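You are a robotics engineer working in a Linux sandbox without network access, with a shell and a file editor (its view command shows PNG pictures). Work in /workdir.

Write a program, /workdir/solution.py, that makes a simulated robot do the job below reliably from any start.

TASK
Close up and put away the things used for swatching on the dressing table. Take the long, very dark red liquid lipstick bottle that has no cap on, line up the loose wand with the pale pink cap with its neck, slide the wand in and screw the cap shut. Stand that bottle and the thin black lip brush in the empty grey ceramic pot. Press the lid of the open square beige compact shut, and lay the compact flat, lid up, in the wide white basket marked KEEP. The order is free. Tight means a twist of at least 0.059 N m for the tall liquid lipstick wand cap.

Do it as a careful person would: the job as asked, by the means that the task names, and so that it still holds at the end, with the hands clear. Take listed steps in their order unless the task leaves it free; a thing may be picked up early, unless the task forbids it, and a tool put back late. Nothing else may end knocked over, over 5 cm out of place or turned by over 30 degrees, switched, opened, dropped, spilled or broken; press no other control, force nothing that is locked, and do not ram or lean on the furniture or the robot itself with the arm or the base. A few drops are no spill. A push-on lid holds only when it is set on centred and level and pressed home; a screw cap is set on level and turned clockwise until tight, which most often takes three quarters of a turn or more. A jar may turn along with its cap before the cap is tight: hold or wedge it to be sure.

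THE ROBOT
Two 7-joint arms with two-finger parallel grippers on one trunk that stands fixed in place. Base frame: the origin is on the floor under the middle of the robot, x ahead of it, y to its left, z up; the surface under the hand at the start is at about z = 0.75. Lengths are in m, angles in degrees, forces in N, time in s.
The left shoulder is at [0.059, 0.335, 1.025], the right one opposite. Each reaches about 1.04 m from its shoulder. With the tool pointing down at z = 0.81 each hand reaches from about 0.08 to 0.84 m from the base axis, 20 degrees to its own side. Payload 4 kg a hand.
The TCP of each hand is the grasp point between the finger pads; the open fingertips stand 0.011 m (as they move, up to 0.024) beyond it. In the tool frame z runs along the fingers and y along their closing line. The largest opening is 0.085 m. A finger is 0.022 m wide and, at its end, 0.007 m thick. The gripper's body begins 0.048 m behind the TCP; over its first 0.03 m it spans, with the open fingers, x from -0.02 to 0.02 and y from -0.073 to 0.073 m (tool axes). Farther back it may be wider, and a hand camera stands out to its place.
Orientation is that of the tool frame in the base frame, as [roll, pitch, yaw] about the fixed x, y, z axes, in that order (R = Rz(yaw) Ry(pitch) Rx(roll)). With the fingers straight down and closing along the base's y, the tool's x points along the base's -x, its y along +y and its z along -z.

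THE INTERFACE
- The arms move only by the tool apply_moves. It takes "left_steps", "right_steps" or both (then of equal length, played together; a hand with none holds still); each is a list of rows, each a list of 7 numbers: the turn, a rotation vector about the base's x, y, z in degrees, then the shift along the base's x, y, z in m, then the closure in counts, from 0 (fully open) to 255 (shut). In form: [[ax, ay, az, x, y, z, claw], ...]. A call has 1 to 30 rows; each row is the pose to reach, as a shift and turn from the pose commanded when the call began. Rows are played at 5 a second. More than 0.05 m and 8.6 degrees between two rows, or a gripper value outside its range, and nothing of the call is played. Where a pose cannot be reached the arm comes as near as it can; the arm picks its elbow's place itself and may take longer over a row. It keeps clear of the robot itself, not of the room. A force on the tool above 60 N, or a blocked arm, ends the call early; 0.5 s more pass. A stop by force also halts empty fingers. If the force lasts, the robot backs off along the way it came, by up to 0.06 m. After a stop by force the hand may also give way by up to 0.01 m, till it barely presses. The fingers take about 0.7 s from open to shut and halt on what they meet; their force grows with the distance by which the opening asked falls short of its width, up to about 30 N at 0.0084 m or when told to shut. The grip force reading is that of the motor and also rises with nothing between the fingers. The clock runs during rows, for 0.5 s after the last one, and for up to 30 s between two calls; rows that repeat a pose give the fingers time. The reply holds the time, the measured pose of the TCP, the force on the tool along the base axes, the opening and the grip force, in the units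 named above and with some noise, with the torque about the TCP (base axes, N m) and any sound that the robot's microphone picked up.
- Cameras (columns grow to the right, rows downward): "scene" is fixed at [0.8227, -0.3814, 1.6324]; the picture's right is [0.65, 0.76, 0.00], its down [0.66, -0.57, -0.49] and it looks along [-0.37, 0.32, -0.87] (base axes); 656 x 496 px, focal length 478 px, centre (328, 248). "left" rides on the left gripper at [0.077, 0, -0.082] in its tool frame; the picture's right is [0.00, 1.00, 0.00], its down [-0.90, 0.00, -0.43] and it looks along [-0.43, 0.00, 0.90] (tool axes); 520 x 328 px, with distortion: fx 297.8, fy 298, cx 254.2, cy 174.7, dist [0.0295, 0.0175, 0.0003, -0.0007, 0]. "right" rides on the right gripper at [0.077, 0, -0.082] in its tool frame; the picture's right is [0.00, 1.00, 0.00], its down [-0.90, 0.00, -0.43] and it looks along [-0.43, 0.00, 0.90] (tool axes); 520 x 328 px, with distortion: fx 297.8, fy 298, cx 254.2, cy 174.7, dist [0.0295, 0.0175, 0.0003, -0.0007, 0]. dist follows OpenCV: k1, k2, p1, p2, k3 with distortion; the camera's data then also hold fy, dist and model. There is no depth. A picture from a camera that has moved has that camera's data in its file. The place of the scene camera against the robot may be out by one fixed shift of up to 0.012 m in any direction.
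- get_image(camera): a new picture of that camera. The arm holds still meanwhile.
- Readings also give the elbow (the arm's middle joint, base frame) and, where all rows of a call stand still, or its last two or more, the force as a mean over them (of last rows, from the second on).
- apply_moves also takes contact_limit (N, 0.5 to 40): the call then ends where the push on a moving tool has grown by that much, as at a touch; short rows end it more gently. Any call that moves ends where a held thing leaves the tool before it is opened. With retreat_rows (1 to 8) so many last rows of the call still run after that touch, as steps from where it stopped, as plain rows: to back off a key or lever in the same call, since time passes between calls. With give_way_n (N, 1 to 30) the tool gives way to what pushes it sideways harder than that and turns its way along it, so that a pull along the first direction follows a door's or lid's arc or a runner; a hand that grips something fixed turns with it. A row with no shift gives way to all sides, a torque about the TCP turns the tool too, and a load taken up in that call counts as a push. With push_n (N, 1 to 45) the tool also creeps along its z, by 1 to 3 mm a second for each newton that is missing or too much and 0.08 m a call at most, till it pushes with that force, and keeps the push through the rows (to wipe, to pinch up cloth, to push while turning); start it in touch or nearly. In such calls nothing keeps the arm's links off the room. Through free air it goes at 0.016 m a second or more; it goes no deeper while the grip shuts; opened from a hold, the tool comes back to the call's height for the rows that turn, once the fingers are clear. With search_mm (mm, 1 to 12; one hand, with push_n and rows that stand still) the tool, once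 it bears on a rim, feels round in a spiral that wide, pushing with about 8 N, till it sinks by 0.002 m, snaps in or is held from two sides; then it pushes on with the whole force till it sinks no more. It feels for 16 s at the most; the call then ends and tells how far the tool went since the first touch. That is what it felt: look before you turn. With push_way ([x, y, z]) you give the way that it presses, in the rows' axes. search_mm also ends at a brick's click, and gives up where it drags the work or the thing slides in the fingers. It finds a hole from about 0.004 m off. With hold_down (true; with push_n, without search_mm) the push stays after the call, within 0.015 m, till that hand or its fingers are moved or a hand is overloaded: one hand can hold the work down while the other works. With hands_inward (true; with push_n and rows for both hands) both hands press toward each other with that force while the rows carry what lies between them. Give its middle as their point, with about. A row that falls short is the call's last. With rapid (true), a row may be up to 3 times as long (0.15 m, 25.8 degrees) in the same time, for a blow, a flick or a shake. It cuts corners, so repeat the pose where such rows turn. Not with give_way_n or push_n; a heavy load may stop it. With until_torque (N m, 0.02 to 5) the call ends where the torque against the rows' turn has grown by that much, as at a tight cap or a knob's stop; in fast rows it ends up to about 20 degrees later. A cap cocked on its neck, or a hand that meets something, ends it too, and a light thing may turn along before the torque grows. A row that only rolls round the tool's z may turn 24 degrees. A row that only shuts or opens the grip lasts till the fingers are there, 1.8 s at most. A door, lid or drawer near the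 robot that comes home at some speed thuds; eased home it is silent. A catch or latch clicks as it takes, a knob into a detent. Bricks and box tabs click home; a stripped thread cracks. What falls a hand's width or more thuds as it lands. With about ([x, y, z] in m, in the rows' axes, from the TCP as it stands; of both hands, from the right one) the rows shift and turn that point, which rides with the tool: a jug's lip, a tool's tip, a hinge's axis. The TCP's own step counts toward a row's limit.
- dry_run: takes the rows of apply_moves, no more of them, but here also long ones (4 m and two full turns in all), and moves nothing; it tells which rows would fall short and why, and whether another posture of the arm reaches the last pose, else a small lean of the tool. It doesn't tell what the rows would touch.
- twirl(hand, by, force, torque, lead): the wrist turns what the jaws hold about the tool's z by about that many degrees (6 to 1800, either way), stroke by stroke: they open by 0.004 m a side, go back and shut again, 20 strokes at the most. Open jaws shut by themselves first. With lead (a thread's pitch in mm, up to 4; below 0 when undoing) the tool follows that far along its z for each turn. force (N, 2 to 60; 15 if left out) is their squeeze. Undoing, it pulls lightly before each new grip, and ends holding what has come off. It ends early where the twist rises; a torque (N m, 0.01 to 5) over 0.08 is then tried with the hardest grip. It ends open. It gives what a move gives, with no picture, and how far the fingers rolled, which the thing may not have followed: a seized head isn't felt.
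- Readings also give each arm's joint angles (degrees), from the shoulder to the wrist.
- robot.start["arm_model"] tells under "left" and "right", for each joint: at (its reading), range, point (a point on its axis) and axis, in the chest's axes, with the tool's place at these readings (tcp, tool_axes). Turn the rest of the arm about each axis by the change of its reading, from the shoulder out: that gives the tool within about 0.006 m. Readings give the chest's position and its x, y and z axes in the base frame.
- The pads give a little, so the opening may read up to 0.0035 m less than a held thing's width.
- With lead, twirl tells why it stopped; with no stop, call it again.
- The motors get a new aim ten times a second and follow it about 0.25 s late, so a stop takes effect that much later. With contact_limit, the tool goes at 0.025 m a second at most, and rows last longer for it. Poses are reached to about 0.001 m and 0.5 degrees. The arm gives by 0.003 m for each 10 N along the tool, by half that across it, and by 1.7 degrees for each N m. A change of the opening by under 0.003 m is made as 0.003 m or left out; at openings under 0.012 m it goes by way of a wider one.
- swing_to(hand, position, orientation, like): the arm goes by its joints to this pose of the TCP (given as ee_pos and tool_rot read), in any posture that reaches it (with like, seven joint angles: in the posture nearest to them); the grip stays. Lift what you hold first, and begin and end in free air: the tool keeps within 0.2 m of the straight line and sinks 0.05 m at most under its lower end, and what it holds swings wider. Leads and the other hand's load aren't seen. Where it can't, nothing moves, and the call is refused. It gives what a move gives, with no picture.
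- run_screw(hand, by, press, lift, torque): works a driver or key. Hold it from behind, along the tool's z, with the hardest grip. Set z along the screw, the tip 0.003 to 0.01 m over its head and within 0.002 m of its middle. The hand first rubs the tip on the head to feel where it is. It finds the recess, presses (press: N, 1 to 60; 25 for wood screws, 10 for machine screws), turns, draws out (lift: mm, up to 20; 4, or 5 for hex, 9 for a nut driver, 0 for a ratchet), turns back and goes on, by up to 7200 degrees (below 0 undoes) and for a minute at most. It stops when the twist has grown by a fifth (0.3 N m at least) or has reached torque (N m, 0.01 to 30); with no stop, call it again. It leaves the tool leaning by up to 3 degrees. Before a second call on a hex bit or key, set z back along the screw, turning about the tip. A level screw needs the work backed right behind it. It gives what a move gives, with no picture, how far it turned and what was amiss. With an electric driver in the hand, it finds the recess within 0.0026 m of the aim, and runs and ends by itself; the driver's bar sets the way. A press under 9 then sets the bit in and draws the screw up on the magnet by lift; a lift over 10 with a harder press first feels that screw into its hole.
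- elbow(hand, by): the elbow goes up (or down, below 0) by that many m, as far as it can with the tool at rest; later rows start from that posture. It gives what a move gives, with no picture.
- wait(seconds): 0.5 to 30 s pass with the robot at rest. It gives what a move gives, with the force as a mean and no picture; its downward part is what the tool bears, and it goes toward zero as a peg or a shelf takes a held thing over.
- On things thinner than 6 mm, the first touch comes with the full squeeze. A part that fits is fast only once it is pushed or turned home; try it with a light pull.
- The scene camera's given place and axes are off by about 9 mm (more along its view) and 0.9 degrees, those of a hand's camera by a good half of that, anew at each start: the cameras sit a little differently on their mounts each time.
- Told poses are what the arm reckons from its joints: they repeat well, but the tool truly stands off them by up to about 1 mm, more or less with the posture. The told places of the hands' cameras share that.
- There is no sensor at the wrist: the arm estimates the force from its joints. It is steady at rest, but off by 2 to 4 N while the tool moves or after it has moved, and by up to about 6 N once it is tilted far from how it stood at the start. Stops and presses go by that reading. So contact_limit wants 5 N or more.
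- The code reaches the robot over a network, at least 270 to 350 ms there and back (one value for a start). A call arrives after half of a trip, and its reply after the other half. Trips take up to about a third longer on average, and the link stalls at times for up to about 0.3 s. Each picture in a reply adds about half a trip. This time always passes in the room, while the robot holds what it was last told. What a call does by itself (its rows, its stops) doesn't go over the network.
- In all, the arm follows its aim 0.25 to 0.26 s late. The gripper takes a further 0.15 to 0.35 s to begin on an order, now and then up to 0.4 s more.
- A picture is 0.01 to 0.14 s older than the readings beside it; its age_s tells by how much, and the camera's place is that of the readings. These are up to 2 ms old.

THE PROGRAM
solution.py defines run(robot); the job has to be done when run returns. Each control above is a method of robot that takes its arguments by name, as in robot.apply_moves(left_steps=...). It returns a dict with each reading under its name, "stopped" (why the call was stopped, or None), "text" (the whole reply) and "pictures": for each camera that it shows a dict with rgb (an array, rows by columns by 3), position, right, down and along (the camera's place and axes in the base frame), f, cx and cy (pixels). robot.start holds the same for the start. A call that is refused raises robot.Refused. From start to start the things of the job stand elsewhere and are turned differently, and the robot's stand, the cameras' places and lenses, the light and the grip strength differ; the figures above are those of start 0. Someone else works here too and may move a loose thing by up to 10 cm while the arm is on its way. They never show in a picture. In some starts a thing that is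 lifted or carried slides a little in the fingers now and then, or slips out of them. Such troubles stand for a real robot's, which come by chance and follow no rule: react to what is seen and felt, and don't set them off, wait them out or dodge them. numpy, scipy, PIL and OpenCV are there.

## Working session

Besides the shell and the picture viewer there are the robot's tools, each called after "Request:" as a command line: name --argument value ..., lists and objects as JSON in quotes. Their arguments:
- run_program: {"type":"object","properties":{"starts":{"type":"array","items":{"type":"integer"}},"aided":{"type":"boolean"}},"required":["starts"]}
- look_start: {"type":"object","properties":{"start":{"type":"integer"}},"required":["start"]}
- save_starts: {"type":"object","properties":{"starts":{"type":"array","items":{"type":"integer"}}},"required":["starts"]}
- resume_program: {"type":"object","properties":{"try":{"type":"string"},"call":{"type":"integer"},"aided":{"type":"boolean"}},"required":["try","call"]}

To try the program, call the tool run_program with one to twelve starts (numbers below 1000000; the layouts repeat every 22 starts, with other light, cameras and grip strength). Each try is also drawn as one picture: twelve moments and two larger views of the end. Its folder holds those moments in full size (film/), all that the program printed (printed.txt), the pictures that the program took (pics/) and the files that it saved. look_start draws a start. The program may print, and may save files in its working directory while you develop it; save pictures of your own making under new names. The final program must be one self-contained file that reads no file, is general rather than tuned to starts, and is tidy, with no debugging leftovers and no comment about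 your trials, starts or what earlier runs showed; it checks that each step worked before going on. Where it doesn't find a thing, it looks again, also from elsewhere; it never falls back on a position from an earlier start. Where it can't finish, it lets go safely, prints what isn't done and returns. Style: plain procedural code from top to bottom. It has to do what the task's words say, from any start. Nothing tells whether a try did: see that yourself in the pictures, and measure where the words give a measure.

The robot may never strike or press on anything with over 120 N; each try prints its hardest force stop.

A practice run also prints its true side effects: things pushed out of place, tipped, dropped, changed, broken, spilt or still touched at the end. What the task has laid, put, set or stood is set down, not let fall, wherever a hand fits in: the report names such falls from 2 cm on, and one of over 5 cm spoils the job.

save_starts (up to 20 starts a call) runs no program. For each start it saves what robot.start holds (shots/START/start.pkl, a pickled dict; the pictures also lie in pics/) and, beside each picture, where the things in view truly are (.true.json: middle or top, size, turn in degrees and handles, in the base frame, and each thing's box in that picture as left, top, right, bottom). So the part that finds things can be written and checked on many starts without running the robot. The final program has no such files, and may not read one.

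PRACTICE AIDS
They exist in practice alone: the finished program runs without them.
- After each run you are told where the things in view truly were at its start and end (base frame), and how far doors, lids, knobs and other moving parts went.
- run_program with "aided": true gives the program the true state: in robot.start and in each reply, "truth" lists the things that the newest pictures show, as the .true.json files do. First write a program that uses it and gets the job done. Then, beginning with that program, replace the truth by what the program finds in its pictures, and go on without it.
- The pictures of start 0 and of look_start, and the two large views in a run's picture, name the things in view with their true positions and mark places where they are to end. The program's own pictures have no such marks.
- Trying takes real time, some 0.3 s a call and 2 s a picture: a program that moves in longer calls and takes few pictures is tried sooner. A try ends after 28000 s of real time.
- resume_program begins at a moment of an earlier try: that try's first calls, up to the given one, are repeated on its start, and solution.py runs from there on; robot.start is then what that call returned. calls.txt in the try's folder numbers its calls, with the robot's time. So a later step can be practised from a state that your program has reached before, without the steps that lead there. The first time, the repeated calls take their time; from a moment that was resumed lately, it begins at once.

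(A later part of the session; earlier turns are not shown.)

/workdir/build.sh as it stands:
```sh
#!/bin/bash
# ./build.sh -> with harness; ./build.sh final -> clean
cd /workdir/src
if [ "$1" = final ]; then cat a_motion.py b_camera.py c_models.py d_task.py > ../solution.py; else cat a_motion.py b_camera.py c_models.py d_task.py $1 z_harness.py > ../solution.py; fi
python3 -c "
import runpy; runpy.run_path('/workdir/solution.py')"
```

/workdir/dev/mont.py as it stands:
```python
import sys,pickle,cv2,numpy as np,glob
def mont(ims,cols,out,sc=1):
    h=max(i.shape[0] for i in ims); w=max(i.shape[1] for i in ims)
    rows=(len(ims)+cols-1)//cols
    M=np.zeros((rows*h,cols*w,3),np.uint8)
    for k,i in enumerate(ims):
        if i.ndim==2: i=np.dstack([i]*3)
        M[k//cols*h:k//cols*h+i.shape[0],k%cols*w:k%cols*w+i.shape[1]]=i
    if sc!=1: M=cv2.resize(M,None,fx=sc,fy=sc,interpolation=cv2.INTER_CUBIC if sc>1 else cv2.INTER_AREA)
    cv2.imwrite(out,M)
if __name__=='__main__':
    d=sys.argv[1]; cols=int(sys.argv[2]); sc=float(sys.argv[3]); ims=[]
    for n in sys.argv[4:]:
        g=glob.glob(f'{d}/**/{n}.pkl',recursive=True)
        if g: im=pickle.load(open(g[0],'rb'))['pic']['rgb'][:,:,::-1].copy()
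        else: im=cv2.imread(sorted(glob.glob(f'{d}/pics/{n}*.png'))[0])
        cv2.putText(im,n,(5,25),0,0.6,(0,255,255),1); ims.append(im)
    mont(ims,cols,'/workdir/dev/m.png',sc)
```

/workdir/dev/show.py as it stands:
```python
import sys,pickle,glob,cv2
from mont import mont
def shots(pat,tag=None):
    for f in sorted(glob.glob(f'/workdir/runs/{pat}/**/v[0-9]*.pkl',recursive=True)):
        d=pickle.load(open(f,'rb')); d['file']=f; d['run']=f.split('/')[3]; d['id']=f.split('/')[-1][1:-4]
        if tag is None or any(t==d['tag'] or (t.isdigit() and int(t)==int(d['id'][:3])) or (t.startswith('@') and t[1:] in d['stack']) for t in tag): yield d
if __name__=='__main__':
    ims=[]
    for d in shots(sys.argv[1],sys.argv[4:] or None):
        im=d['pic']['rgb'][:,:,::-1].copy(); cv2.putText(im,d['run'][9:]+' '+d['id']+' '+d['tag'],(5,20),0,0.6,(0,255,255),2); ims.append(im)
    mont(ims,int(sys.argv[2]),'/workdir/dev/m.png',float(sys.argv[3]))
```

```bash
cd /workdir; wc src/*.py; sed -n 1,330p src/d_task.py
```

```text
  322  1941 13773 src/a_motion.py
  150   929  7417 src/b_camera.py
  226  1629 12956 src/c_models.py
  617  3481 27914 src/d_task.py
  119   888  6790 src/e_collect.py
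   65   326  3276 src/e_collect2.py
    8    49   296 src/e_flip.py
   30   220  1737 src/e_inject.py
   10    29   288 src/e_wait.py
   79   609  4587 src/z_harness.py
 1626 10101 79034 total


# ---------------------------------------------------------------- looking

def photograph(robot, hand):
    return robot.get_image(camera=hand)["pictures"][hand]


def look(robot, hand):
    return make_view(hand, photograph(robot, hand))


def overhead(x, y, height):
    """The pose at which the hand's camera looks straight down on this spot."""
    axes = tilted(AHEAD, 25)
    return np.array([x, y, TABLE + height]) - axes @ [0.077, 0, -0.082], axes


def look_down(robot, point, height, hand=None):
    """A view from above a point, with the camera kept off the tall things at the back."""
    goal = overhead(np.clip(point[0], facts["edge"] + 0.04, facts["edge"] + 0.32), point[1], height)
    hand = hand or min(SIDE, key=lambda h: strain(h, *goal) + np.linalg.norm(pose(h)[0] - goal[0]))
    make_room(robot, hand)
    openings[hand] = WIDEST
    travel(robot, hand, *goal)
    return look(robot, hand)


def survey(robot):
    """Measure the cameras' mounts and the table's edge, and take a first look for everything."""
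    views = []
    first = {hand: in_tool_frame(hand, robot.start["pictures"][hand]) for hand in SIDE}
    for hand in SIDE:
        unwind(robot, hand)
    for hand in SIDE:
        make_room(robot, hand)
        move(robot, hand, *overhead(0.68, 0.17 * SIDE[hand] - 0.04, 0.45))
        picture, opening = photograph(robot, hand), readings[hand + "_grip_width"]
        mounts[hand] = find_mount([(first[hand], opening), (in_tool_frame(hand, picture), opening)])
        views.append(make_view(hand, picture))
        move(robot, hand, *overhead(0.44, 0.15 * SIDE[hand], 0.4))
        views.append(look(robot, hand))
    facts["edge"] = find_edge(views[1::2])
    for name in ("basket", "pot", "open compact", "bottle", "wand", "brush"):
        score, place = max((find_on_table(view, name) for view in views), key=lambda fit: fit[0])
        if score > LIKELY:
            places[name] = place


def best_of(view, names):
    return max(((*find_on_table(view, name), name) for name in names), key=lambda fit: fit[0])


def confirm(robot, names, point):
    """Look from straight above for one of these things at about this point; its name, or None."""
    for _ in range(3):
        view = look_down(robot, point, {"basket": 0.42, "pot": 0.33}.get(names[0], 0.28))
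        score, place, name = best_of(view, names)
        if score < LIKELY:
            return None
        centred = np.linalg.norm((middle(name, place) - point)[:2]) < 0.03
        if centred and (score > SURE or name in ("basket", "pot")):
            places[name] = place
            return name
        if centred:
            return None
        point = middle(name, place)
    return None


def locate(robot, *names):
    """Find one of these things, where it was last seen or else anywhere on the table; its name, or None."""
    last = [middle(name, places.pop(name)) for name in names if name in places]
    found = last and confirm(robot, names, last[0])
    spots = [np.array([facts["edge"] + x, y, TABLE]) for x in (0.08, 0.28) for y in (0, -0.25, 0.25)]
    for spot in sorted(spots, key=lambda spot: np.linalg.norm(spot - last[0]) if last else 0):
        if found:
            break
        score, place, name = best_of(look_down(robot, spot, 0.4), names)
        found = score > LIKELY and confirm(robot, names, middle(name, place))
    return found or None


def still_there(view, name):
    """A last view from close by sharpens a thing's place, or tells that it has gone."""
    score, place = fit_near(view, name, places[name])
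    there = score > 0.55 and np.linalg.norm(place[0] - places[name][0]) < 0.012
    if there:
        places[name] = place
    return there


# ---------------------------------------------------------------- taking and laying down

def opening_for(name):
    return 2 * RADIUS.get(name, COMPACT_HALF) + 0.015


def grip_pose(name, place, grip):
    at, way, tilt = grip
    return table_grip(place[0] + at * place[1], way * place[1], tilt, opening_for(name))


def grip_effort(hand, name, place, grip, points):
    """The cost of taking a thing so; it grows with each earlier try of the same grip at the same place."""
    p, axes = grip_pose(name, place, grip)
    repeats = sum(np.linalg.norm(p - q) < 0.02 and np.trace(axes.T @ other) > 2.98 for q, other in takes)
    return effort(hand, p, axes, opening_for(name), points) + 0.15 * repeats ** 2


def held(hand, at=0.0):
    """A point on the held thing's axis and the direction of that axis, in the base frame."""
    p, axes = pose(hand)
    _, origin, way = holds[hand]
    return p + axes @ (origin + at * way), axes @ way


def holding(hand, at, point, way, toward_hand=UP):
    """The pose that brings this point of the held thing to that place and direction."""
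    _, origin, own_way = holds[hand]
    axes = frame(way, toward_hand) @ frame(own_way, -UP).T
    return point - axes @ (origin + at * own_way), axes


def out_from_rim(name, place):
    """The level shift that brings a thing beside the basket out from under its flared rim."""
    if "basket" in places:
        axes = frame(UP, places["basket"][1])[:, :2]
        local = (outline(name, place) - places["basket"][0]) @ axes
        depths = np.add(BASKET_HALF, 0.008) - abs(local)
        depth = depths[(depths > 0).all(axis=1)].max(axis=0, initial=0)
        if depth.min() < 0.03:
            return (axes * depth * np.sign(local.mean(axis=0)))[:, np.argmin(depth)]
    return np.zeros(3)


def take(robot, hand, name, grip):
    """Pick a thing up from the table, which the fingertips feel for first."""
    make_room(robot, hand)
    openings[hand] = opening_for(name)
    p, axes = grip_pose(name, places[name], grip)
    takes.append((p, axes))
    if not travel(robot, hand, p + HOVER * UP, axes) or not still_there(look(robot, hand), name):
        return False
    p, axes = grip_pose(name, places[name], grip)
    if not move(robot, hand, p + 0.03 * UP, axes, contact_limit=2 * TOUCH) or feel(robot, hand, p, axes) > 0.004:
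        return False
    growth = fingertip(openings[hand] - 0.015) - fingertip(openings[hand])
    move(robot, hand, np.array([p[0], p[1], pose(hand)[0][2] + growth + 0.0012]), axes)
    set_fingers(robot, hand, 0)
    p, axes = pose(hand)
    point, way = places.pop(name)
    holds[hand] = (name, (point - p) @ axes * [1, 0, 1], unit(way @ axes * [1, 0, 1]))
    if not still_held(hand):
        release(robot, hand)
        return False
    away = out_from_rim(name, (point, way))
    return not away.any() or shift(robot, hand, away + 0.003 * UP, step=0.005)


def release(robot, hand):
    """Open the fingers, and expect the thing on the table below."""
    point, way = held(hand)
    name = holds.pop(hand)[0]
    places[name] = (np.array([point[0], point[1], TABLE + RADIUS.get(name, 0)]), heading(azimuth_of(way)))
    set_fingers(robot, hand, min(WIDEST, max(opening_for(name) - 0.004, readings[hand + "_grip_width"] + 0.008)))


def lay(robot, hand, place):
    """Carry the held thing to a place, and let go once it rests there."""
    p, axes = holding(hand, 0, *place)
    if not carry(robot, hand, p, axes) or feel(robot, hand, p, axes) > 0.015 or not still_held(hand):
        return False
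    shift(robot, hand, 0.001 * UP)
    release(robot, hand)
    return shift(robot, hand, HOVER * UP, step=0.02)


def free_place(name, cost):
    """The place on the table that costs least, with room around the thing and well away from the edge."""
    points, options = obstacles(name), []
    for x, y, yaw in itertools.product((0.085, 0.11, 0.135, 0.16), np.arange(-0.3, 0.31, 0.05), range(0, 360, 30)):
        centre = np.array([facts["edge"] + x, y, TABLE + RADIUS.get(name, 0)])
        place = (centre - heading(yaw) * LENGTH.get(name, 0) / 2, heading(yaw))
        gap = np.linalg.norm(points[:, None, :2] - outline(name, place)[::3, :2], axis=2).min()
        if gap > ROOM:
            options.append((cost(place, points) + 10 * max(0, 0.05 - gap) + 4 * abs(x - 0.15), place))
    return min(options, key=lambda option: option[0])[1]


def carry_effort(name, start, goal):
    return np.linalg.norm((middle(name, goal) - middle(name, start))[:2]) + angle_between(goal[1], start[1]) / 1000


def lay_aside(robot, hand, next_effort=lambda place, points: 0):
    """Lay the held thing on a free spot, if need be one that suits the next step."""
    name, start = holds[hand][0], held(hand)
    return lay(robot, hand, free_place(name, lambda place, points: (
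        effort(hand, *holding(hand, 0, *place), opening_for(name), points)
        + next_effort(place, points) + carry_effort(name, start, place))))


def lay_ready(robot, name, hand, grip, least_y=-1.0):
    """Find a rod and, if this hand could not take it so as it lies, lay it where it can."""
    def next_effort(place, points):
        return grip_effort(hand, name, place, grip, points) + 20 * max(0, least_y - middle(name, place)[1])

    if not locate(robot, name):
        return False
    points = obstacles(name)
    if next_effort(places[name], points) < 0.5:
        return True
    mover, carry = min(((h, (CARRY_GRIPS[name][0], way, tilt)) for h in SIDE for way in (1, -1) for tilt in (0, 20)),
                       key=lambda option: grip_effort(option[0], name, places[name], option[1], points)
                       + 0.2 * (option[0] != hand) + option[1][2] / 60)
    return take(robot, mover, name, carry) and lay_aside(robot, mover, next_effort)


def free_hands(robot):
    """Lay down whatever is still held, and bring both hands to rest."""
    for hand in SIDE:
        if hand in holds and not still_held(hand):
            release(robot, hand)
    for hand in SIDE:
        for _ in range(3):
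            if hand in holds and still_held(hand):
                make_room(robot, hand)
                lay_aside(robot, hand)
        if hand in holds:
            if still_held(hand):
                feel(robot, hand, pose(hand)[0] * [1, 1, 0] + (TABLE + 0.025) * UP, pose(hand)[1])
            release(robot, hand)
    for hand in SIDE:
        park(robot, hand)


# ---------------------------------------------------------------- the compact

def lid_push(place, angle, yaw):
    """The pose at which the shut fingers bear on the back of the lid, near its free edge, at this lid angle."""
    reach = 0.058 * heading(0, angle) + 0.005 * heading(0, angle + 90)
    finger = 0.011 if yaw == 0 else 0.007
    p = placed(reach + [-COMPACT_HALF - finger, 0, COMPACT_BASE + fingertip(0)], place)
    return p, tilted(turn(UP, yaw) @ place[1], 0)


def shut_compact(robot):
    name = locate(robot, "open compact", "compact")
    if not name:
        return False
    angles = (97, 80, 65, 50, 35, 20, 10) if name == "open compact" else (50, 35, 20, 10)
    points = obstacles(name)
    hand, yaw = min(itertools.product(SIDE, (0, 90, -90)), key=lambda option: sum(
        effort(option[0], *lid_push(places[name], angle, option[1]), 0, points) for angle in (angles[0], 0))
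        + 0.3 * np.linalg.norm(pose(option[0])[0] - places[name][0]))
    make_room(robot, hand)
    openings[hand] = 0
    p, axes = lid_push(places[name], angles[0], yaw)
    if not travel(robot, hand, p + 0.018 * UP, axes) or not still_there(look(robot, hand), name):
        return False
    for angle in angles:
        if not move(robot, hand, *lid_push(places[name], angle, yaw), step=0.005, contact_limit=2 * TOUCH):
            return False
    p, axes = lid_push(places[name], 0, yaw)
    for force in (6, 12, 24):
        readings["heard"] = ""
        touched = not move(robot, hand, p - 0.012 * UP, axes, step=0.002, contact_limit=force)
        height = pose(hand)[0][2] - p[2]
        if "click" in str(readings["heard"]) or (touched and force > 6 and -0.004 < height < 0.002):
            places["compact"] = places.pop(name)
            return rise(robot, hand, TABLE + 0.13) and locate(robot, "compact", "open compact") == "compact"
    return False


def seen_in_basket(robot):
    """Whether the compact lies shut and lid up on the basket's floor."""
    view = look_down(robot, places["basket"][0], 0.42)
    (score, compact), (basket_score, basket) = (find_on_table(view, name) for name in ("compact", "basket"))
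    if score < SURE or basket_score < LIKELY or not lid_up(view, compact):
        return False
    corners = (outline("compact", compact) - basket[0]) @ frame(UP, basket[1])
    return (abs(corners[:, :2]) < np.subtract(BASKET_HALF, 0.006)).all()


def compact_plan():
    """The hand, the fingers' lean, the side to take the compact by and its place in the basket that go best together."""
    points, plans = obstacles("compact"), []
    centre, way = places["compact"]
    quarters = [turn(UP, yaw) for yaw in (0, 90, 180, 270)]
    sides = [(0, (centre, quarter @ way)) for quarter in quarters]
    spots = [(3 * np.hypot(x, 2 * y), (placed(np.array([x, y, 0.002]), places["basket"]), quarter @ places["basket"][1]))
             for x in (-0.04, -0.02, 0, 0.02, 0.04) for y in (-0.02, 0, 0.02) for quarter in quarters]
    for hand, tilt in itertools.product(SIDE, (0, 10, 20)):
        (taking, side), (laying, spot) = (
            min(((extra + 2 * grip_effort(hand, "compact", place, (0, 1, tilt), points), place) for extra, place in options),
                key=lambda option: option[0]) for options in (sides, spots))
        plans.append((taking + laying + tilt / 40, hand, tilt, side, spot))
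    return min(plans, key=lambda plan: plan[0])[1:]


def turn_over(robot, giver):
    """Pass the compact to the other hand, which takes it from the opposite face."""
    taker, toward = OTHER[giver], SIDE[giver] * LEFT
    meeting, depth = np.array([facts["edge"] + 0.13, 0, TABLE + 0.16]), fingertip(2 * COMPACT_HALF) + 0.002
    p, axes = meeting + (COMPACT_SHUT - depth) * toward, frame(toward, AHEAD)
    openings[taker] = WIDEST
    if (travel(robot, taker, p - HOVER * toward, axes) and travel(robot, giver, *holding(giver, 0, meeting, UP, toward))
            and move(robot, taker, p, axes, step=0.005, contact_limit=2 * TOUCH)):
        set_fingers(robot, taker, 0)
        holds[taker] = ("compact", depth * UP, AHEAD)
        del holds[giver]
        set_fingers(robot, giver, WIDEST)
        shift(robot, giver, HOVER * toward, step=0.02)


def stow_compact(robot):
    if not facts["lid shut"] or locate(robot, "compact", "open compact") != "compact":
        facts["lid shut"] = shut_compact(robot)
    if not facts["lid shut"]:
        return False
    view = look_down(robot, places["compact"][0], 0.28)
    if not still_there(view, "compact") or not locate(robot, "basket"):
        return False
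    upside_down = not lid_up(view, places["compact"])
    hand, tilt, places["compact"], spot = compact_plan()
    if not take(robot, hand, "compact", (0, 1, tilt)):
        return False
    if upside_down:
        turn_over(robot, hand)
        return False
```

```bash
cd /workdir; sed -n '331,$p' src/d_task.py
```

```text
    return lay(robot, hand, spot) and seen_in_basket(robot)


# ---------------------------------------------------------------- the liquid lipstick

def bottle_poses(spot):
    """The right hand's poses over a spot: with the neck toward the wand, and with the bottle near upright."""
    lying, upright = heading(150, 20), heading(85, 65)
    return (holding("right", LENGTH["bottle"], spot + 0.07 * UP, lying, turn(lying, -55) @ frame(lying, UP)[:, 0]),
            holding("right", 0, spot + 0.006 * UP - 0.03 * LEFT, upright))


def work_spot():
    """A spot well in from the table's edge, with room for both hands and bare table behind the neck for their cameras."""
    points = obstacles()

    def cost(spot):
        clutter = sum(max(0, 0.04 - np.linalg.norm((points - spot)[:, :2] - behind, axis=1).min())
                      for behind in ([0.07, -0.04], [0, -0.03], [-0.02, -0.06]))
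        return (sum(effort("right", *goal, 0.02, points) for goal in bottle_poses(spot)) + 10 * clutter
                + abs(spot[1] + 0.1) + 3 * abs(spot[0] - facts["edge"] - 0.185))

    return min(table_grid(facts["edge"] + 0.085, facts["edge"] + 0.19, 0.18, TABLE, 0.02).reshape(-1, 3), key=cost)


def wand_pose(gap):
    """The left hand's pose with the wand in line with the bottle and its tip this far before the neck."""
    mouth, way = held("right", LENGTH["bottle"])
    return holding("left", LENGTH["wand"], mouth + gap * way, -way, turn(way, 30) @ frame(way, UP)[:, 0])


def present(robot, hand, p, axes):
    """Carry a rod low over the table till it is under this pose, and raise it only there."""
    name, origin, way = holds[hand]
    lowest = min((p + axes @ (origin + at * way))[2] for at in (0, LENGTH[name])) - RADIUS[name]
    return carry(robot, hand, p - (lowest - TABLE) * UP, axes) and move(robot, hand, p, axes)


def line_up(robot, spot):
    """Bring the wand's tip right before the neck, as both hand cameras see it."""
    gap = 0.02
    for _ in range(7):
        if gap > 0.01 and not move(robot, "right", *bottle_poses(spot)[0]):
            return False
        if not move(robot, "left", *wand_pose(gap)):
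            return False
        views = [look(robot, hand) for hand in SIDE]
        fits = [fit_hold(hand, views, "held " + holds[hand][0]) for hand in SIDE]
        (mouth, way), (tip, wand_way) = held("right", LENGTH["bottle"]), held("left", LENGTH["wand"])
        seen = min(score for score, _ in fits) > LIKELY
        if seen and gap < 0.01 and np.linalg.norm(np.cross(tip - mouth, way)) < 0.002 and angle_between(way, -wand_way) < 4:
            return True
        if not seen and max(moved for _, moved in fits) < 0.003 and gap < 0.01:
            return False
        gap = 0.02 if max(moved for _, moved in fits) > 0.01 else 0.006
    return False


def insert_wand(robot, spot):
    """Slide the wand in till its cap sits on the neck, and let go of the cap."""
    for _ in range(3):
        if not line_up(robot, spot):
            return False
        way = held("right")[1]
        if move(robot, "left", *wand_pose(-0.012), step=0.002, contact_limit=TOUCH):
            home = feel(robot, "left", *wand_pose(-WAND_DEPTH), -way) < 0.004
            if still_held("right") and (home or not still_held("left")):
                del holds["left"]
                holds["right"] = ("capped bottle", *holds["right"][1:])
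                set_fingers(robot, "left", opening_for("wand"))
                return shift(robot, "left", -0.08 * pose("left")[1][:, 2], step=0.02)
        if not all(map(still_held, holds)) or not move(robot, "left", *wand_pose(0.02), step=0.01):
            return False
    return False


def cap_pose(gap):
    top, way = held("right", LENGTH["capped bottle"])
    return top + (0.009 + gap) * way, frame(-way, heading(10))


def twist_cap(robot, degrees, torque):
    """Turn the cap by up to so many degrees; whether the twist rose to this torque."""
    openings["left"] = opening_for("wand")
    move(robot, "left", *cap_pose(0), step=0.01)
    lead = THREAD_PITCH if degrees > 0 else -THREAD_PITCH
    reply = note(robot.twirl(hand="left", by=degrees, force=15, lead=lead, torque=torque))
    facts["turned"] += np.copysign(reply.get("fingers rolled", 0), degrees)
    return "twist" in (reply["stopped"] or "")


def seat_cap(robot):
    """Push the cap along the bottle till it bears on the neck."""
    set_fingers(robot, "left", 0)
    if readings["left_grip_width"] < RADIUS["wand"]:
        return False
    seated = not move(robot, "left", *cap_pose(-0.02), step=0.002, contact_limit=TOUCH)
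    set_fingers(robot, "left", opening_for("wand"))
    return seated and still_held("right")


def tighten_cap(robot):
    """Turn the cap till it stands the full twist; one that binds within three quarters of a turn is cocked."""
    for _ in range(12):
        if twist_cap(robot, 120, SNUG):
            snug_at = facts["turned"]
            if twist_cap(robot, 60, TIGHT) and facts["turned"] - snug_at < 30:
                if facts["turned"] > 270:
                    return True
                for _ in range(int(facts["turned"] // 60) + 1):
                    twist_cap(robot, -60, 2 * TIGHT)
                facts["turned"] = 0.0
                return False
        if not still_held("right"):
            break
    return False


def screw_cap(robot, spot):
    """Hold the bottle near upright just over the table, and screw its cap tight."""
    p, axes = bottle_poses(spot)[1]
    if not rise(robot, "left", TABLE + 0.2) or not move(robot, "right", p + 0.01 * UP, axes):
        return False
    move(robot, "right", p, axes, step=0.003, contact_limit=TOUCH)
    openings["left"] = opening_for("wand")
    for _ in range(3):
        if not still_held("right") or not move(robot, "left", *cap_pose(0.045)):
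            return False
        score, moved = fit_hold("right", [look(robot, hand) for hand in SIDE], "held capped bottle")
        if moved < 0.008:
            break
    tight = (score > 0.6 and move(robot, "left", *cap_pose(0), step=0.005, contact_limit=2 * TOUCH)
             and seat_cap(robot) and tighten_cap(robot))
    set_fingers(robot, "left", opening_for("wand"))
    move(robot, "left", *cap_pose(0.05), step=0.01)
    return tight and still_held("right")


def close_lipstick(robot):
    if locate(robot, "capped bottle", "bottle") == "capped bottle":
        if not lay_ready(robot, "capped bottle", "right", BODY_GRIP) or not take(robot, "right", "capped bottle", BODY_GRIP):
            return False
        spot = work_spot()
        rise(robot, "right", TABLE + 0.1)
    else:
        if not lay_ready(robot, "wand", "left", WAND_GRIP, 0.18) or not lay_ready(robot, "bottle", "right", BODY_GRIP):
            return False
        if not take(robot, "right", "bottle", BODY_GRIP):
            return False
        spot = work_spot()
        if not present(robot, "right", *bottle_poses(spot)[0]) or not take(robot, "left", "wand", WAND_GRIP):
            return False
        if not present(robot, "left", *wand_pose(0.03)) or not insert_wand(robot, spot):
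            return False
    if not screw_cap(robot, spot):
        return False
    make_room(robot, "right")
    lay_aside(robot, "right", lambda place, points: grip_effort(
        "right", "capped bottle", place, POT_GRIPS["capped bottle"], points))
    return True


# ---------------------------------------------------------------- the pot

def seen_in_pot(robot, name):
    """Look at the pot from both sides and from above till the rod shows in it."""
    for offset in (0.13, -0.13, 0):
        score, top = find_in_pot(look_down(robot, places["pot"][0] + offset * LEFT, 0.38, "right"), name)
        if score > SURE:
            facts["top of " + name] = top
            return True
    return False


def pot_pose(offset, height, side):
    """The pose with the rod upright, its foot at this offset and height in the pot, and the hand on this side."""
    return holding("right", 0, places["pot"][0] + offset + height * UP, UP, side)


def beside(side):
    return 0.06 * side + 0.05 * np.cross(UP, side)


def pot_side(name):
    points = obstacles("pot")
    return min((heading(yaw) for yaw in range(110, 200, 10)), key=lambda side: (
        effort("right", *pot_pose(0, POT_FLOOR, side), 0.03, points)
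        + strain("right", *pot_pose(beside(side), OVER_POT[name], side)) + angle_between(side, -AHEAD) / 100))


def pot_spots(side):
    """Where to stand a rod, the best first: clear of the lipstick, and off the far half, which a handle may overhang."""
    if "top of capped bottle" not in facts:
        return [0.006 * LEFT - 0.004 * AHEAD, -0.005 * AHEAD]
    top = facts["top of capped bottle"]
    cap = places["pot"][0] + top + np.vstack([circle(RADIUS["bottle"], z, 12) for z in (0, -0.01, -0.02)])
    return sorted((0.016 * heading(yaw) for yaw in range(90, 271, 20)), key=lambda spot: (
        crowding(*pot_pose(spot, POT_FLOOR, side), 0.012, cap) - 50 * np.linalg.norm((spot - top)[:2])))[:4]


def carry_to_pot(robot, name, side):
    """Turn the rod upright, carry it low to the pot's side, and only there lift it above the rim."""
    here, points = (held("right", 0.05)[0] - places["pot"][0]) * [1, 1, 0], obstacles()
    p, axes = min((pot_pose(here, 0, turn(UP, -yaw) @ side) for yaw in range(0, 100, 10)),
                  key=lambda upright: effort("right", *upright, 0.02, points))
    lift = headroom("right", pose("right"), (p, axes), pot_pose(beside(side), 0, side)) + 0.008
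    stops = [(p + lift * UP, axes), *(pot_pose(beside(side), height, side) for height in (lift, OVER_POT[name]))]
    return shift(robot, "right", lift * UP) and all(move(robot, "right", *stop) for stop in stops)


def lower_into_pot(robot, name, side):
    """Lower the rod till it stands on the pot's floor, hidden by the wall; if it can't, bring it back beside the pot."""
    for spot in pot_spots(side):
        if not move(robot, "right", *pot_pose(spot, OVER_POT[name], side), step=0.02):
            break
        short = feel(robot, "right", *pot_pose(spot, POT_FLOOR, side))
        outside = match(look(robot, "right"), "foot of " + name, *(row[None] for row in held("right")), 0.003)[0] > 0.6
        if short < 0.012 and not outside and still_held("right"):
            return True
        move(robot, "right", *pot_pose(spot, OVER_POT[name] + min(short, 0.03), side), step=0.02)
        if outside or not still_held("right"):
            break
    shift(robot, "right", beside(side))
    return False


def stand_in_pot(robot, name):
    if not locate(robot, "pot"):
        return False
    if not lay_ready(robot, name, "right", POT_GRIPS[name]):
        return name not in places and not holds and seen_in_pot(robot, name)
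    if not take(robot, "right", name, POT_GRIPS[name]):
        return False
    side, as_taken, from_above = pot_side(name), holds["right"], places["pot"]
    if not carry_to_pot(robot, name, side):
        return False
    view = look(robot, "right")
    score, slid = fit_hold("right", [view], "foot of " + name)
    if score < LIKELY or slid > 0.009 or not still_there(view, "pot"):
        return False
    holds["right"], places["pot"] = as_taken, from_above
    if not lower_into_pot(robot, name, side):
        return False
    release(robot, "right")
    del places[name]
    shift(robot, "right", -0.07 * pose("right")[1][:, 2], step=0.01)
    rise(robot, "right", TABLE + 0.21)
    return seen_in_pot(robot, name)


def attempt(robot, step, *arguments):
    """Try a step till it has worked; each try starts with empty hands and a new look."""
    for _ in range(8):
        try:
            worked = step(robot, *arguments)
        except robot.Refused as refusal:
            print("refused:", refusal)
            worked = False
        free_hands(robot)
        if worked:
            return True
    return False


def run(robot):
    for store in (readings, mounts, places, holds, takes, facts):
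        store.clear()
    note(robot.start)
    openings.update(left=WIDEST, right=WIDEST)
    facts.update({"edge": 0.42, "lid shut": False, "turned": 0.0})
    survey(robot)
    compact = attempt(robot, stow_compact)
    cap = attempt(robot, close_lipstick)
    bottle = cap and attempt(robot, stand_in_pot, "capped bottle")
    brush = attempt(robot, stand_in_pot, "brush")

    # What was put away first has to be there still.
    if bottle and not ("pot" in places and seen_in_pot(robot, "capped bottle")):
        bottle = attempt(robot, stand_in_pot, "capped bottle")
    if compact and not seen_in_basket(robot):
        compact = attempt(robot, stow_compact)
    free_hands(robot)

    jobs = {"shut the compact": facts["lid shut"], "lay the compact in the basket": compact,
            "screw the lipstick shut": cap, "stand the lipstick in the pot": bottle, "stand the brush in the pot": brush}
    undone = [job for job, done in jobs.items() if not done]
    print("Not done: " + "; ".join(undone) + "." if undone else "Done.")
```

```bash
cd /workdir; ./build.sh final; wc solution.py; grep -c "Faulty" solution.py; cat dev/lg.sh; cat dev/pick.py
```

```text
 1315  7980 62060 solution.py
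0
#!/bin/bash
# lg.sh RUN from to [width]: log lines between call numbers
awk -v a=$2 -v b=$3 '{ if ($1 ~ /^[0-9]+$/) n=$1+0; if (n>=a && n<=b) print }' /workdir/runs/$1/log.txt | sed -E -e 's/ j\[[^]]*\]//' -e 's/attempt>//' -e 's/(close_lipstick|stow_compact|stand_in_pot)>//' -e "s/\{'(right|left)_mean force': \[[^]]*\]\}//" -e 's/stopped in row ([0-9]+) \((left|right) hand\): the force on the tool changed/F\1/' -e 's/>look>photograph//' -e 's/locate>confirm>look_down/LOC/' -e 's/([^0-9])0\.([0-9])/\1.\2/g' -e "s/\{[^}]*'stops so far': [0-9]+\}//" -e 's/  +/ /g' | cut -c1-${4:-220}
# pick.py cols scale run:call ...
import sys,cv2
from show import shots
from mont import mont
ims=[]
for a in sys.argv[3:]:
    r,*c=a.split(':'); r=r.replace('/','_start')
    for d in shots(r,c):
        im=d['pic']['rgb'][:,:,::-1].copy(); cv2.putText(im,d['run'][9:]+' '+d['id'],(5,20),0,0.6,(0,255,255),2); ims.append(im)
mont(ims,int(sys.argv[1]),'/workdir/dev/m.png',float(sys.argv[2]))
```

Request:
run_program --starts '[160,161,162]'

```text
start 160: the program ran to its end; ended at 1233 s after 570 calls; force stops 0; side effects: none; picture: runs/023_start160/film.png
truly, at the start (base frame, m): lip brush middle [0.453, -0.28, 0.753], turned -90.0 degrees; brush pot top [0.737, -0.309, 0.754], turned 148.0 degrees; tall liquid lipstick middle [0.484, 0.05, 0.758], turned -90.0 degrees; blush compact lid middle [0.507, -0.126, 0.793], turned to 80.0 degrees (shut 0.0, open 135.0); blush compact middle [0.478, -0.115, 0.754], turned -111.0 degrees; keep basket top [0.663, 0.018, 0.752], turned 83.0 degrees; tall liquid lipstick wand cap middle [0.535, 0.19, 0.758], turned -90.0 degrees; keep basket middle [0.663, 0.018, 0.778], turned 83.0 degrees; brush pot middle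 [0.737, -0.309, 0.792], turned 148.0 degrees; cooler door middle [0.837, -0.415, 0.88], turned to 0.0 degrees (shut 0.0, open 115.0)
truly, at the end (base frame, m): lip brush middle [0.74, -0.323, 0.818], turned 64.0 degrees; brush pot top [0.736, -0.308, 0.754], turned 146.0 degrees; tall liquid lipstick middle [0.745, -0.31, 0.8], turned 48.0 degrees; blush compact lid middle [0.648, 0.063, 0.764], turned to -0.0 degrees (shut 0.0, open 135.0); blush compact middle [0.648, 0.063, 0.757], turned -6.0 degrees; keep basket top [0.663, 0.018, 0.752], turned 83.0 degrees; round liquid lipstick middle [0.696, 0.349, 0.758], turned -139.0 degrees; tall liquid lipstick wand cap middle [0.748, -0.313, 0.813], turned -42.0 degrees; brush pot middle [0.736, -0.308, 0.792], turned 146.0 degrees; round liquid lipstick wand cap middle [0.71, 0.332, 0.758], turned -139.0 degrees; cooler door middle [0.837, -0.415, 0.88], turned to 0.0 degrees (shut 0.0, open 115.0)
truly, parts that move: blush compact lid turns from 0 (shut) to 135 (open) degrees: 80 at the start, -0 to 80 on the way, -0 at the end; cooler door turns from 0 (shut) to 115 (open) degrees: 0 at the start, 0 to 0 on the way, 0 at the end; lipstick carton flap turns from 0 (shut) to 170 (open) degrees: -0 at the start, -0 to -0 on the way, -0 at the end; lipstick carton flap turns from 0 (shut) to 170 (open) degrees: -0 at the start, -0 to -0 on the way, -0 at the end; parcel scale tare button slides from 0 (shut) to 2 (open) mm: -0 at the start, -0 to -0 on the way, -0 at the end; right unit top drawer slides from 0 (shut) to 400 (open) mm: 0 at the start, 0 to 0 on the way, 0 at the end; right unit second drawer slides from 0 (shut) to 400 (open) mm: 0 at the start, 0 to 0 on the way, 0 at the end; lipstick bullet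 slides from 0 (shut) to 16 (open) mm: -0 at the start, -0 to -0 on the way, -0 at the end
Not done: stand the lipstick in the pot.

start 161: the program ran to its end; ended at 514 s after 224 calls; force stops 0; side effects: none; picture: runs/023_start161/film.png
truly, at the start (base frame, m): lip brush middle [0.453, -0.23, 0.753], turned -90.0 degrees; brush pot top [0.698, -0.107, 0.754], turned 155.0 degrees; tall liquid lipstick middle [0.484, 0.1, 0.758], turned -90.0 degrees; blush compact lid middle [0.538, -0.011, 0.793], turned to 80.0 degrees (shut 0.0, open 135.0); blush compact middle [0.528, -0.04, 0.754], turned -20.0 degrees; keep basket top [0.748, 0.1, 0.752], turned -90.0 degrees; tall liquid lipstick wand cap middle [0.535, 0.24, 0.758], turned -90.0 degrees; round liquid lipstick middle [0.696, 0.399, 0.758], turned -139.0 degrees; round liquid lipstick wand cap middle [0.71, 0.382, 0.758], turned -139.0 degrees; brush pot middle [0.698, -0.107, 0.792], turned 155.0 degrees; keep basket middle [0.748, 0.1, 0.778], turned -90.0 degrees; lipstick carton flap middle [0.709, 0.498, 0.832], turned to -0.0 degrees (shut 0.0, open 170.0); lipstick carton flap middle [0.736, 0.5, 0.832], turned to -0.0 degrees (shut 0.0, open 170.0); clear-topped lipstick cap middle [0.7, 0.52, 0.803], turned -86.0 degrees; lipstick carton middle [0.709, 0.498, 0.792], turned -86.0 degrees; lipstick twist barrel middle [0.7, 0.52, 0.8], turned to -0.0 degrees (shut 0.0, open 360.0)
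truly, at the end (base frame, m): lip brush middle [0.684, -0.109, 0.817], turned 92.0 degrees; brush pot top [0.698, -0.107, 0.754], turned 156.0 degrees; tall liquid lipstick middle [0.695, -0.098, 0.8], turned 84.0 degrees; blush compact lid middle [0.767, 0.139, 0.764], turned to -0.0 degrees (shut 0.0, open 135.0); blush compact middle [0.767, 0.139, 0.757], turned 0.0 degrees; keep basket top [0.749, 0.099, 0.752], turned -90.0 degrees; lipstick carton flap middle [0.709, 0.498, 0.832], turned to -0.0 degrees (shut 0.0, open 170.0); round liquid lipstick middle [0.696, 0.399, 0.758], turned -139.0 degrees; clear-topped lipstick cap middle [0.7, 0.52, 0.803], turned -86.0 degrees; clear-topped lipstick cap middle [0.699, 0.539, 0.803], turned -86.0 degrees; lipstick carton middle [0.709, 0.498, 0.792], turned -86.0 degrees; lipstick carton flap middle [0.736, 0.5, 0.832], turned to -0.0 degrees (shut 0.0, open 170.0); clear-topped lipstick cap middle [0.696, 0.561, 0.803], turned -86.0 degrees; round liquid lipstick wand cap middle [0.71, 0.382, 0.758], turned -139.0 degrees; clear-topped lipstick cap middle [0.72, 0.541, 0.803], turned -90.0 degrees; lipstick carton middle [0.736, 0.5, 0.792], turned -86.0 degrees
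truly, parts that move: blush compact lid turns from 0 (shut) to 135 (open) degrees: 80 at the start, -0 to 80 on the way, -0 at the end; lipstick carton flap turns from 0 (shut) to 170 (open) degrees: -0 at the start, -0 to -0 on the way, -0 at the end; lipstick carton flap turns from 0 (shut) to 170 (open) degrees: -0 at the start, -0 to -0 on the way, -0 at the end; lipstick twist barrel turns from 0 (shut) to 360 (open) degrees: -0 at the start, -0 to -0 on the way, -0 at the end; lipstick twist barrel turns from 0 (shut) to 360 (open) degrees: -0 at the start, -0 to -0 on the way, -0 at the end; lipstick twist barrel turns from 0 (shut) to 360 (open) degrees: -0 at the start, -0 to -0 on the way, -0 at the end; cooler door turns from 0 (shut) to 115 (open) degrees: 0 at the start, 0 to 0 on the way, 0 at the end; parcel scale tare button slides from 0 (shut) to 2 (open) mm: -0 at the start, -0 to -0 on the way, -0 at the end
Done.

start 162: the program ran to its end; ended at 550 s after 230 calls; force stops 0; side effects: none; picture: runs/023_start162/film.png
truly, at the start (base frame, m): lip brush middle [0.353, -0.18, 0.753], turned -90.0 degrees; brush pot top [0.7, -0.098, 0.754], turned -92.0 degrees; tall liquid lipstick middle [0.384, 0.15, 0.758], turned -90.0 degrees; blush compact lid middle [0.478, -0.177, 0.793], turned to 80.0 degrees (shut 0.0, open 135.0); blush compact middle [0.474, -0.208, 0.754], turned -7.0 degrees; keep basket top [0.601, 0.103, 0.752], turned 112.0 degrees; keep basket middle [0.601, 0.103, 0.778], turned 112.0 degrees; brush pot middle [0.7, -0.098, 0.792], turned -92.0 degrees; cooler door middle [0.737, -0.315, 0.88], turned to 0.0 degrees (shut 0.0, open 115.0); tall liquid lipstick wand cap middle [0.435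, 0.29, 0.758], turned -90.0 degrees; parcel scale tare button middle [0.779, -0.03, 0.769], slid to -0.0 (shut 0.0, open 0.002); swatch tile middle [0.735, 0.343, 0.753], turned 0.0 degrees; parcel scale middle [0.865, 0.025, 0.759], turned -90.0 degrees; round liquid lipstick wand cap middle [0.61, 0.432, 0.758], turned -139.0 degrees; desk calendar middle [0.82, -0.155, 0.785], turned -90.0 degrees
truly, at the end (base frame, m): lip brush middle [0.676, -0.092, 0.828], turned 89.0 degrees; brush pot top [0.7, -0.098, 0.754], turned -92.0 degrees; tall liquid lipstick middle [0.695, -0.095, 0.8], turned 95.0 degrees; blush compact lid middle [0.6, 0.102, 0.764], turned to -0.0 degrees (shut 0.0, open 135.0); blush compact middle [0.6, 0.102, 0.757], turned -68.0 degrees; keep basket top [0.601, 0.103, 0.752], turned 112.0 degrees; cooler door middle [0.737, -0.315, 0.88], turned to 0.0 degrees (shut 0.0, open 115.0); keep basket middle [0.601, 0.103, 0.778], turned 112.0 degrees; tall liquid lipstick wand cap middle [0.695, -0.095, 0.813], turned -2.0 degrees
truly, parts that move: blush compact lid turns from 0 (shut) to 135 (open) degrees: 80 at the start, -0 to 80 on the way, -0 at the end; cooler door turns from 0 (shut) to 115 (open) degrees: 0 at the start, 0 to 0 on the way, 0 at the end; parcel scale tare button slides from 0 (shut) to 2 (open) mm: -0 at the start, -0 to -0 on the way, -0 at the end
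Done.
```

```bash
cd /workdir; ls runs/023_start160; ls runs/023_start160/pics | wc -l; grep -n "get_image" runs/023_start160/calls.txt | sed -n 1,60p | cut -c1-90 | tr '\n' ';'; ls runs/023_start160/pics | grep png | sed -n 25,60p | tr '\n' ' '
```

```text
calls.txt
film
film.png
pics
printed.txt
solution.py
270
4:4 19.8 s get_image;6:6 23.1 s get_image;9:9 28.7 s get_image;11:11 31.9 s get_image;13:13 41.6 s get_image;16:16 47.0 s get_image;27:27 66.8 s get_image;29:29 69.1 s get_image;31:31 72.1 s get_image;35:35 81.8 s get_image;50:50 113.2 s get_image;53:53 120.4 s get_image;55:55 123.3 s get_image;57:57 125.9 s get_image;62:62 138.1 s get_image;75:75 164.4 s get_image;86:86 185.5 s get_image;87:87 186.1 s get_image;89:89 188.9 s get_image;90:90 189.6 s get_image;100:100 210.4 s get_image;101:101 211.1 s get_image;132:132 331.7 s get_image;134:134 335.4 s get_image;137:137 339.9 s get_image;148:148 363.4 s get_image;152:152 373.9 s get_image;158:158 386.4 s get_image;160:160 389.6 s get_image;162:162 392.3 s get_image;165:165 398.4 s get_image;168:168 405.2 s get_image;171:171 411.7 s get_image;174:174 416.9 s get_image;176:176 421.5 s get_image;179:179 429.4 s get_image;182:182 436.4 s get_image;185:185 443.9 s get_image;187:187 447.0 s get_image;189:189 449.6 s get_image;192:192 456.4 s get_image;195:195 463.9 s get_image;198:198 471.2 s get_image;201:201 477.3 s get_image;203:203 481.1 s get_image;206:206 489.1 s get_image;209:209 496.3 s get_image;212:212 503.7 s get_image;214:214 506.8 s get_image;216:216 510.0 s get_image;219:219 516.6 s get_image;222:222 523.5 s get_image;225:225 530.7 s get_image;228:228 536.8 s get_image;230:230 541.4 s get_image;234:234 552.0 s get_image;237:237 558.5 s get_image;240:240 565.2 s get_image;242:242 568.3 s get_image;244:244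 571.0 s get_image;127_right.png 166_right.png 168_right.png 172_right.png 184_right.png 188_right.png 195_right.png 197_right.png 199_right.png 203_right.png 206_left.png 209_right.png 212_left.png 215_left.png 218_right.png 221_left.png 225_right.png 227_right.png 229_right.png 232_right.png 235_left.png 239_right.png 242_left.png 244_left.png 247_right.png 251_left.png 254_right.png 256_right.png 258_right.png 261_right.png 265_left.png 268_right.png 271_left.png 273_left.png 278_right.png 281_left.png 
```

View /workdir/runs/023_start160/film.png

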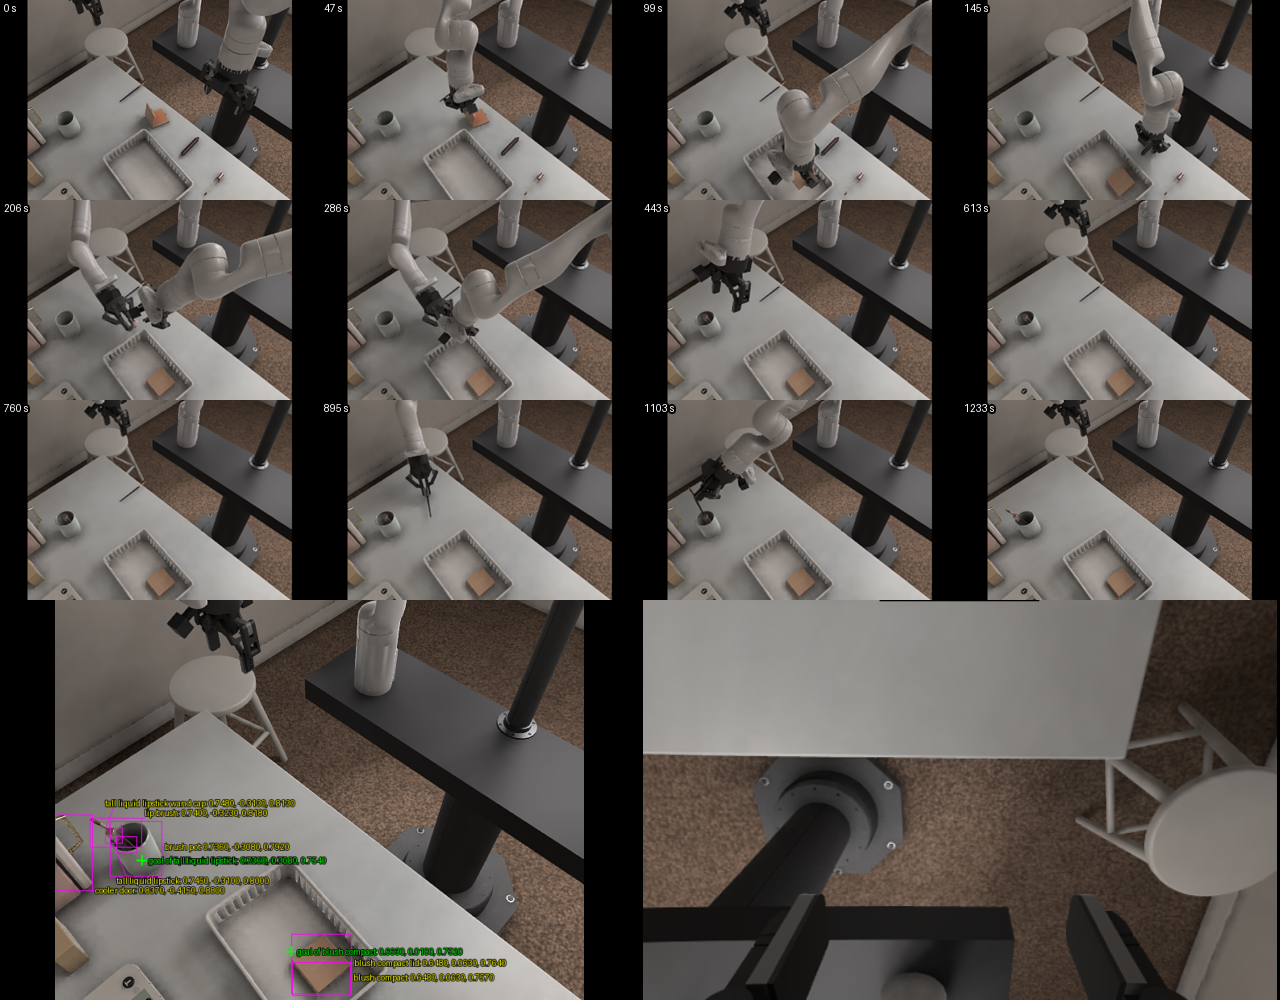

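```bash
cd /workdir; ls runs/023_start160/pics | grep png | sed -n 20,36p | tr '\n' ' '; cat dev/mont.py; cat dev/t13.py; cat runs/023_start160/pics/195_right.json; cd dev; python3 -c "
import cv2
from mont import mont
ims=[cv2.imread('/workdir/runs/023_start160/pics/%s_right.png'%n) for n in (195,197,199,166)]
mont(ims,2,'m.png',1.5)"
```

```text
110_left.png 111_right.png 113_left.png 114_right.png 126_left.png 127_right.png 166_right.png 168_right.png 172_right.png 184_right.png 188_right.png 195_right.png 197_right.png 199_right.png 203_right.png 206_left.png 209_right.png import sys,pickle,cv2,numpy as np,glob
def mont(ims,cols,out,sc=1):
    h=max(i.shape[0] for i in ims); w=max(i.shape[1] for i in ims)
    rows=(len(ims)+cols-1)//cols
    M=np.zeros((rows*h,cols*w,3),np.uint8)
    for k,i in enumerate(ims):
        if i.ndim==2: i=np.dstack([i]*3)
        M[k//cols*h:k//cols*h+i.shape[0],k%cols*w:k%cols*w+i.shape[1]]=i
    if sc!=1: M=cv2.resize(M,None,fx=sc,fy=sc,interpolation=cv2.INTER_CUBIC if sc>1 else cv2.INTER_AREA)
    cv2.imwrite(out,M)
if __name__=='__main__':
    d=sys.argv[1]; cols=int(sys.argv[2]); sc=float(sys.argv[3]); ims=[]
    for n in sys.argv[4:]:
        g=glob.glob(f'{d}/**/{n}.pkl',recursive=True)
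        if g: im=pickle.load(open(g[0],'rb'))['pic']['rgb'][:,:,::-1].copy()
        else: im=cv2.imread(sorted(glob.glob(f'{d}/pics/{n}*.png'))[0])
        cv2.putText(im,n,(5,25),0,0.6,(0,255,255),1); ims.append(im)
    mont(ims,cols,'/workdir/dev/m.png',sc)
# in-pot scores for both rods in every seen_in_pot view
from vis import *
ims=[]; S={}
for d in shots(sys.argv[1],['@seen_in_pot']):
    v=view_of(d); places.clear(); places.update(d['places']); T=d['T']
    r={}
    for n,k in (('capped bottle','tall liquid lipstick'),('brush','lip brush')):
        inp=np.linalg.norm(np.subtract(T[k]['centre'][:2],places['pot'][0][:2]))<.04
        r[n]=find_in_pot(v,n)[0]; S.setdefault((n,bool(inp)),[]).append((round(float(r[n]),2),d['run'][1:3]+'/'+d['run'][9:]+':'+d['id'][:3]))
    if inp and r['brush']<float(sys.argv[2]) or not inp and r['brush']>float(sys.argv[3]):
        c=project(v,places['pot'][0]+.09*UP).astype(int); im=cv2.copyMakeBorder(v['rgb'][:,:,::-1],60,60,60,60,0)[c[1]+15:c[1]+105,c[0]:c[0]+120]
        me=cv2.copyMakeBorder(cv2.cvtColor((np.nan_to_num(v['colours']['metal'])*255).astype(np.uint8),8),60,60,60,60,0)[c[1]+15:c[1]+105,c[0]:c[0]+120]
        im=cv2.resize(np.vstack([im,me]),None,fx=2.5,fy=2.5,interpolation=cv2.INTER_CUBIC); cv2.putText(im,f"{d['run'][9:]}:{d['id']} {r['brush']:.2f}",(3,14),0,.5,(0,255,255),1); ims.append(im)
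for k,s in S.items(): print(k,len(s),sorted(s,reverse=not k[1])[:7])
if ims: mont(ims[:10],5,'m.png',1)
{"position": [0.7239, -0.1759, 1.1295], "right": [-0.0002, -1.0, 0.005], "down": [-0.9999, 0.0003, 0.0107], "along": [-0.0107, -0.0049, -0.9999], "f": 297.8, "cx": 254.2, "cy": 174.7, "fy": 298.0, "dist": [0.0295, 0.0175, 0.0003, -0.0007, 0], "model": "radial", "age_s": 0.031}
```

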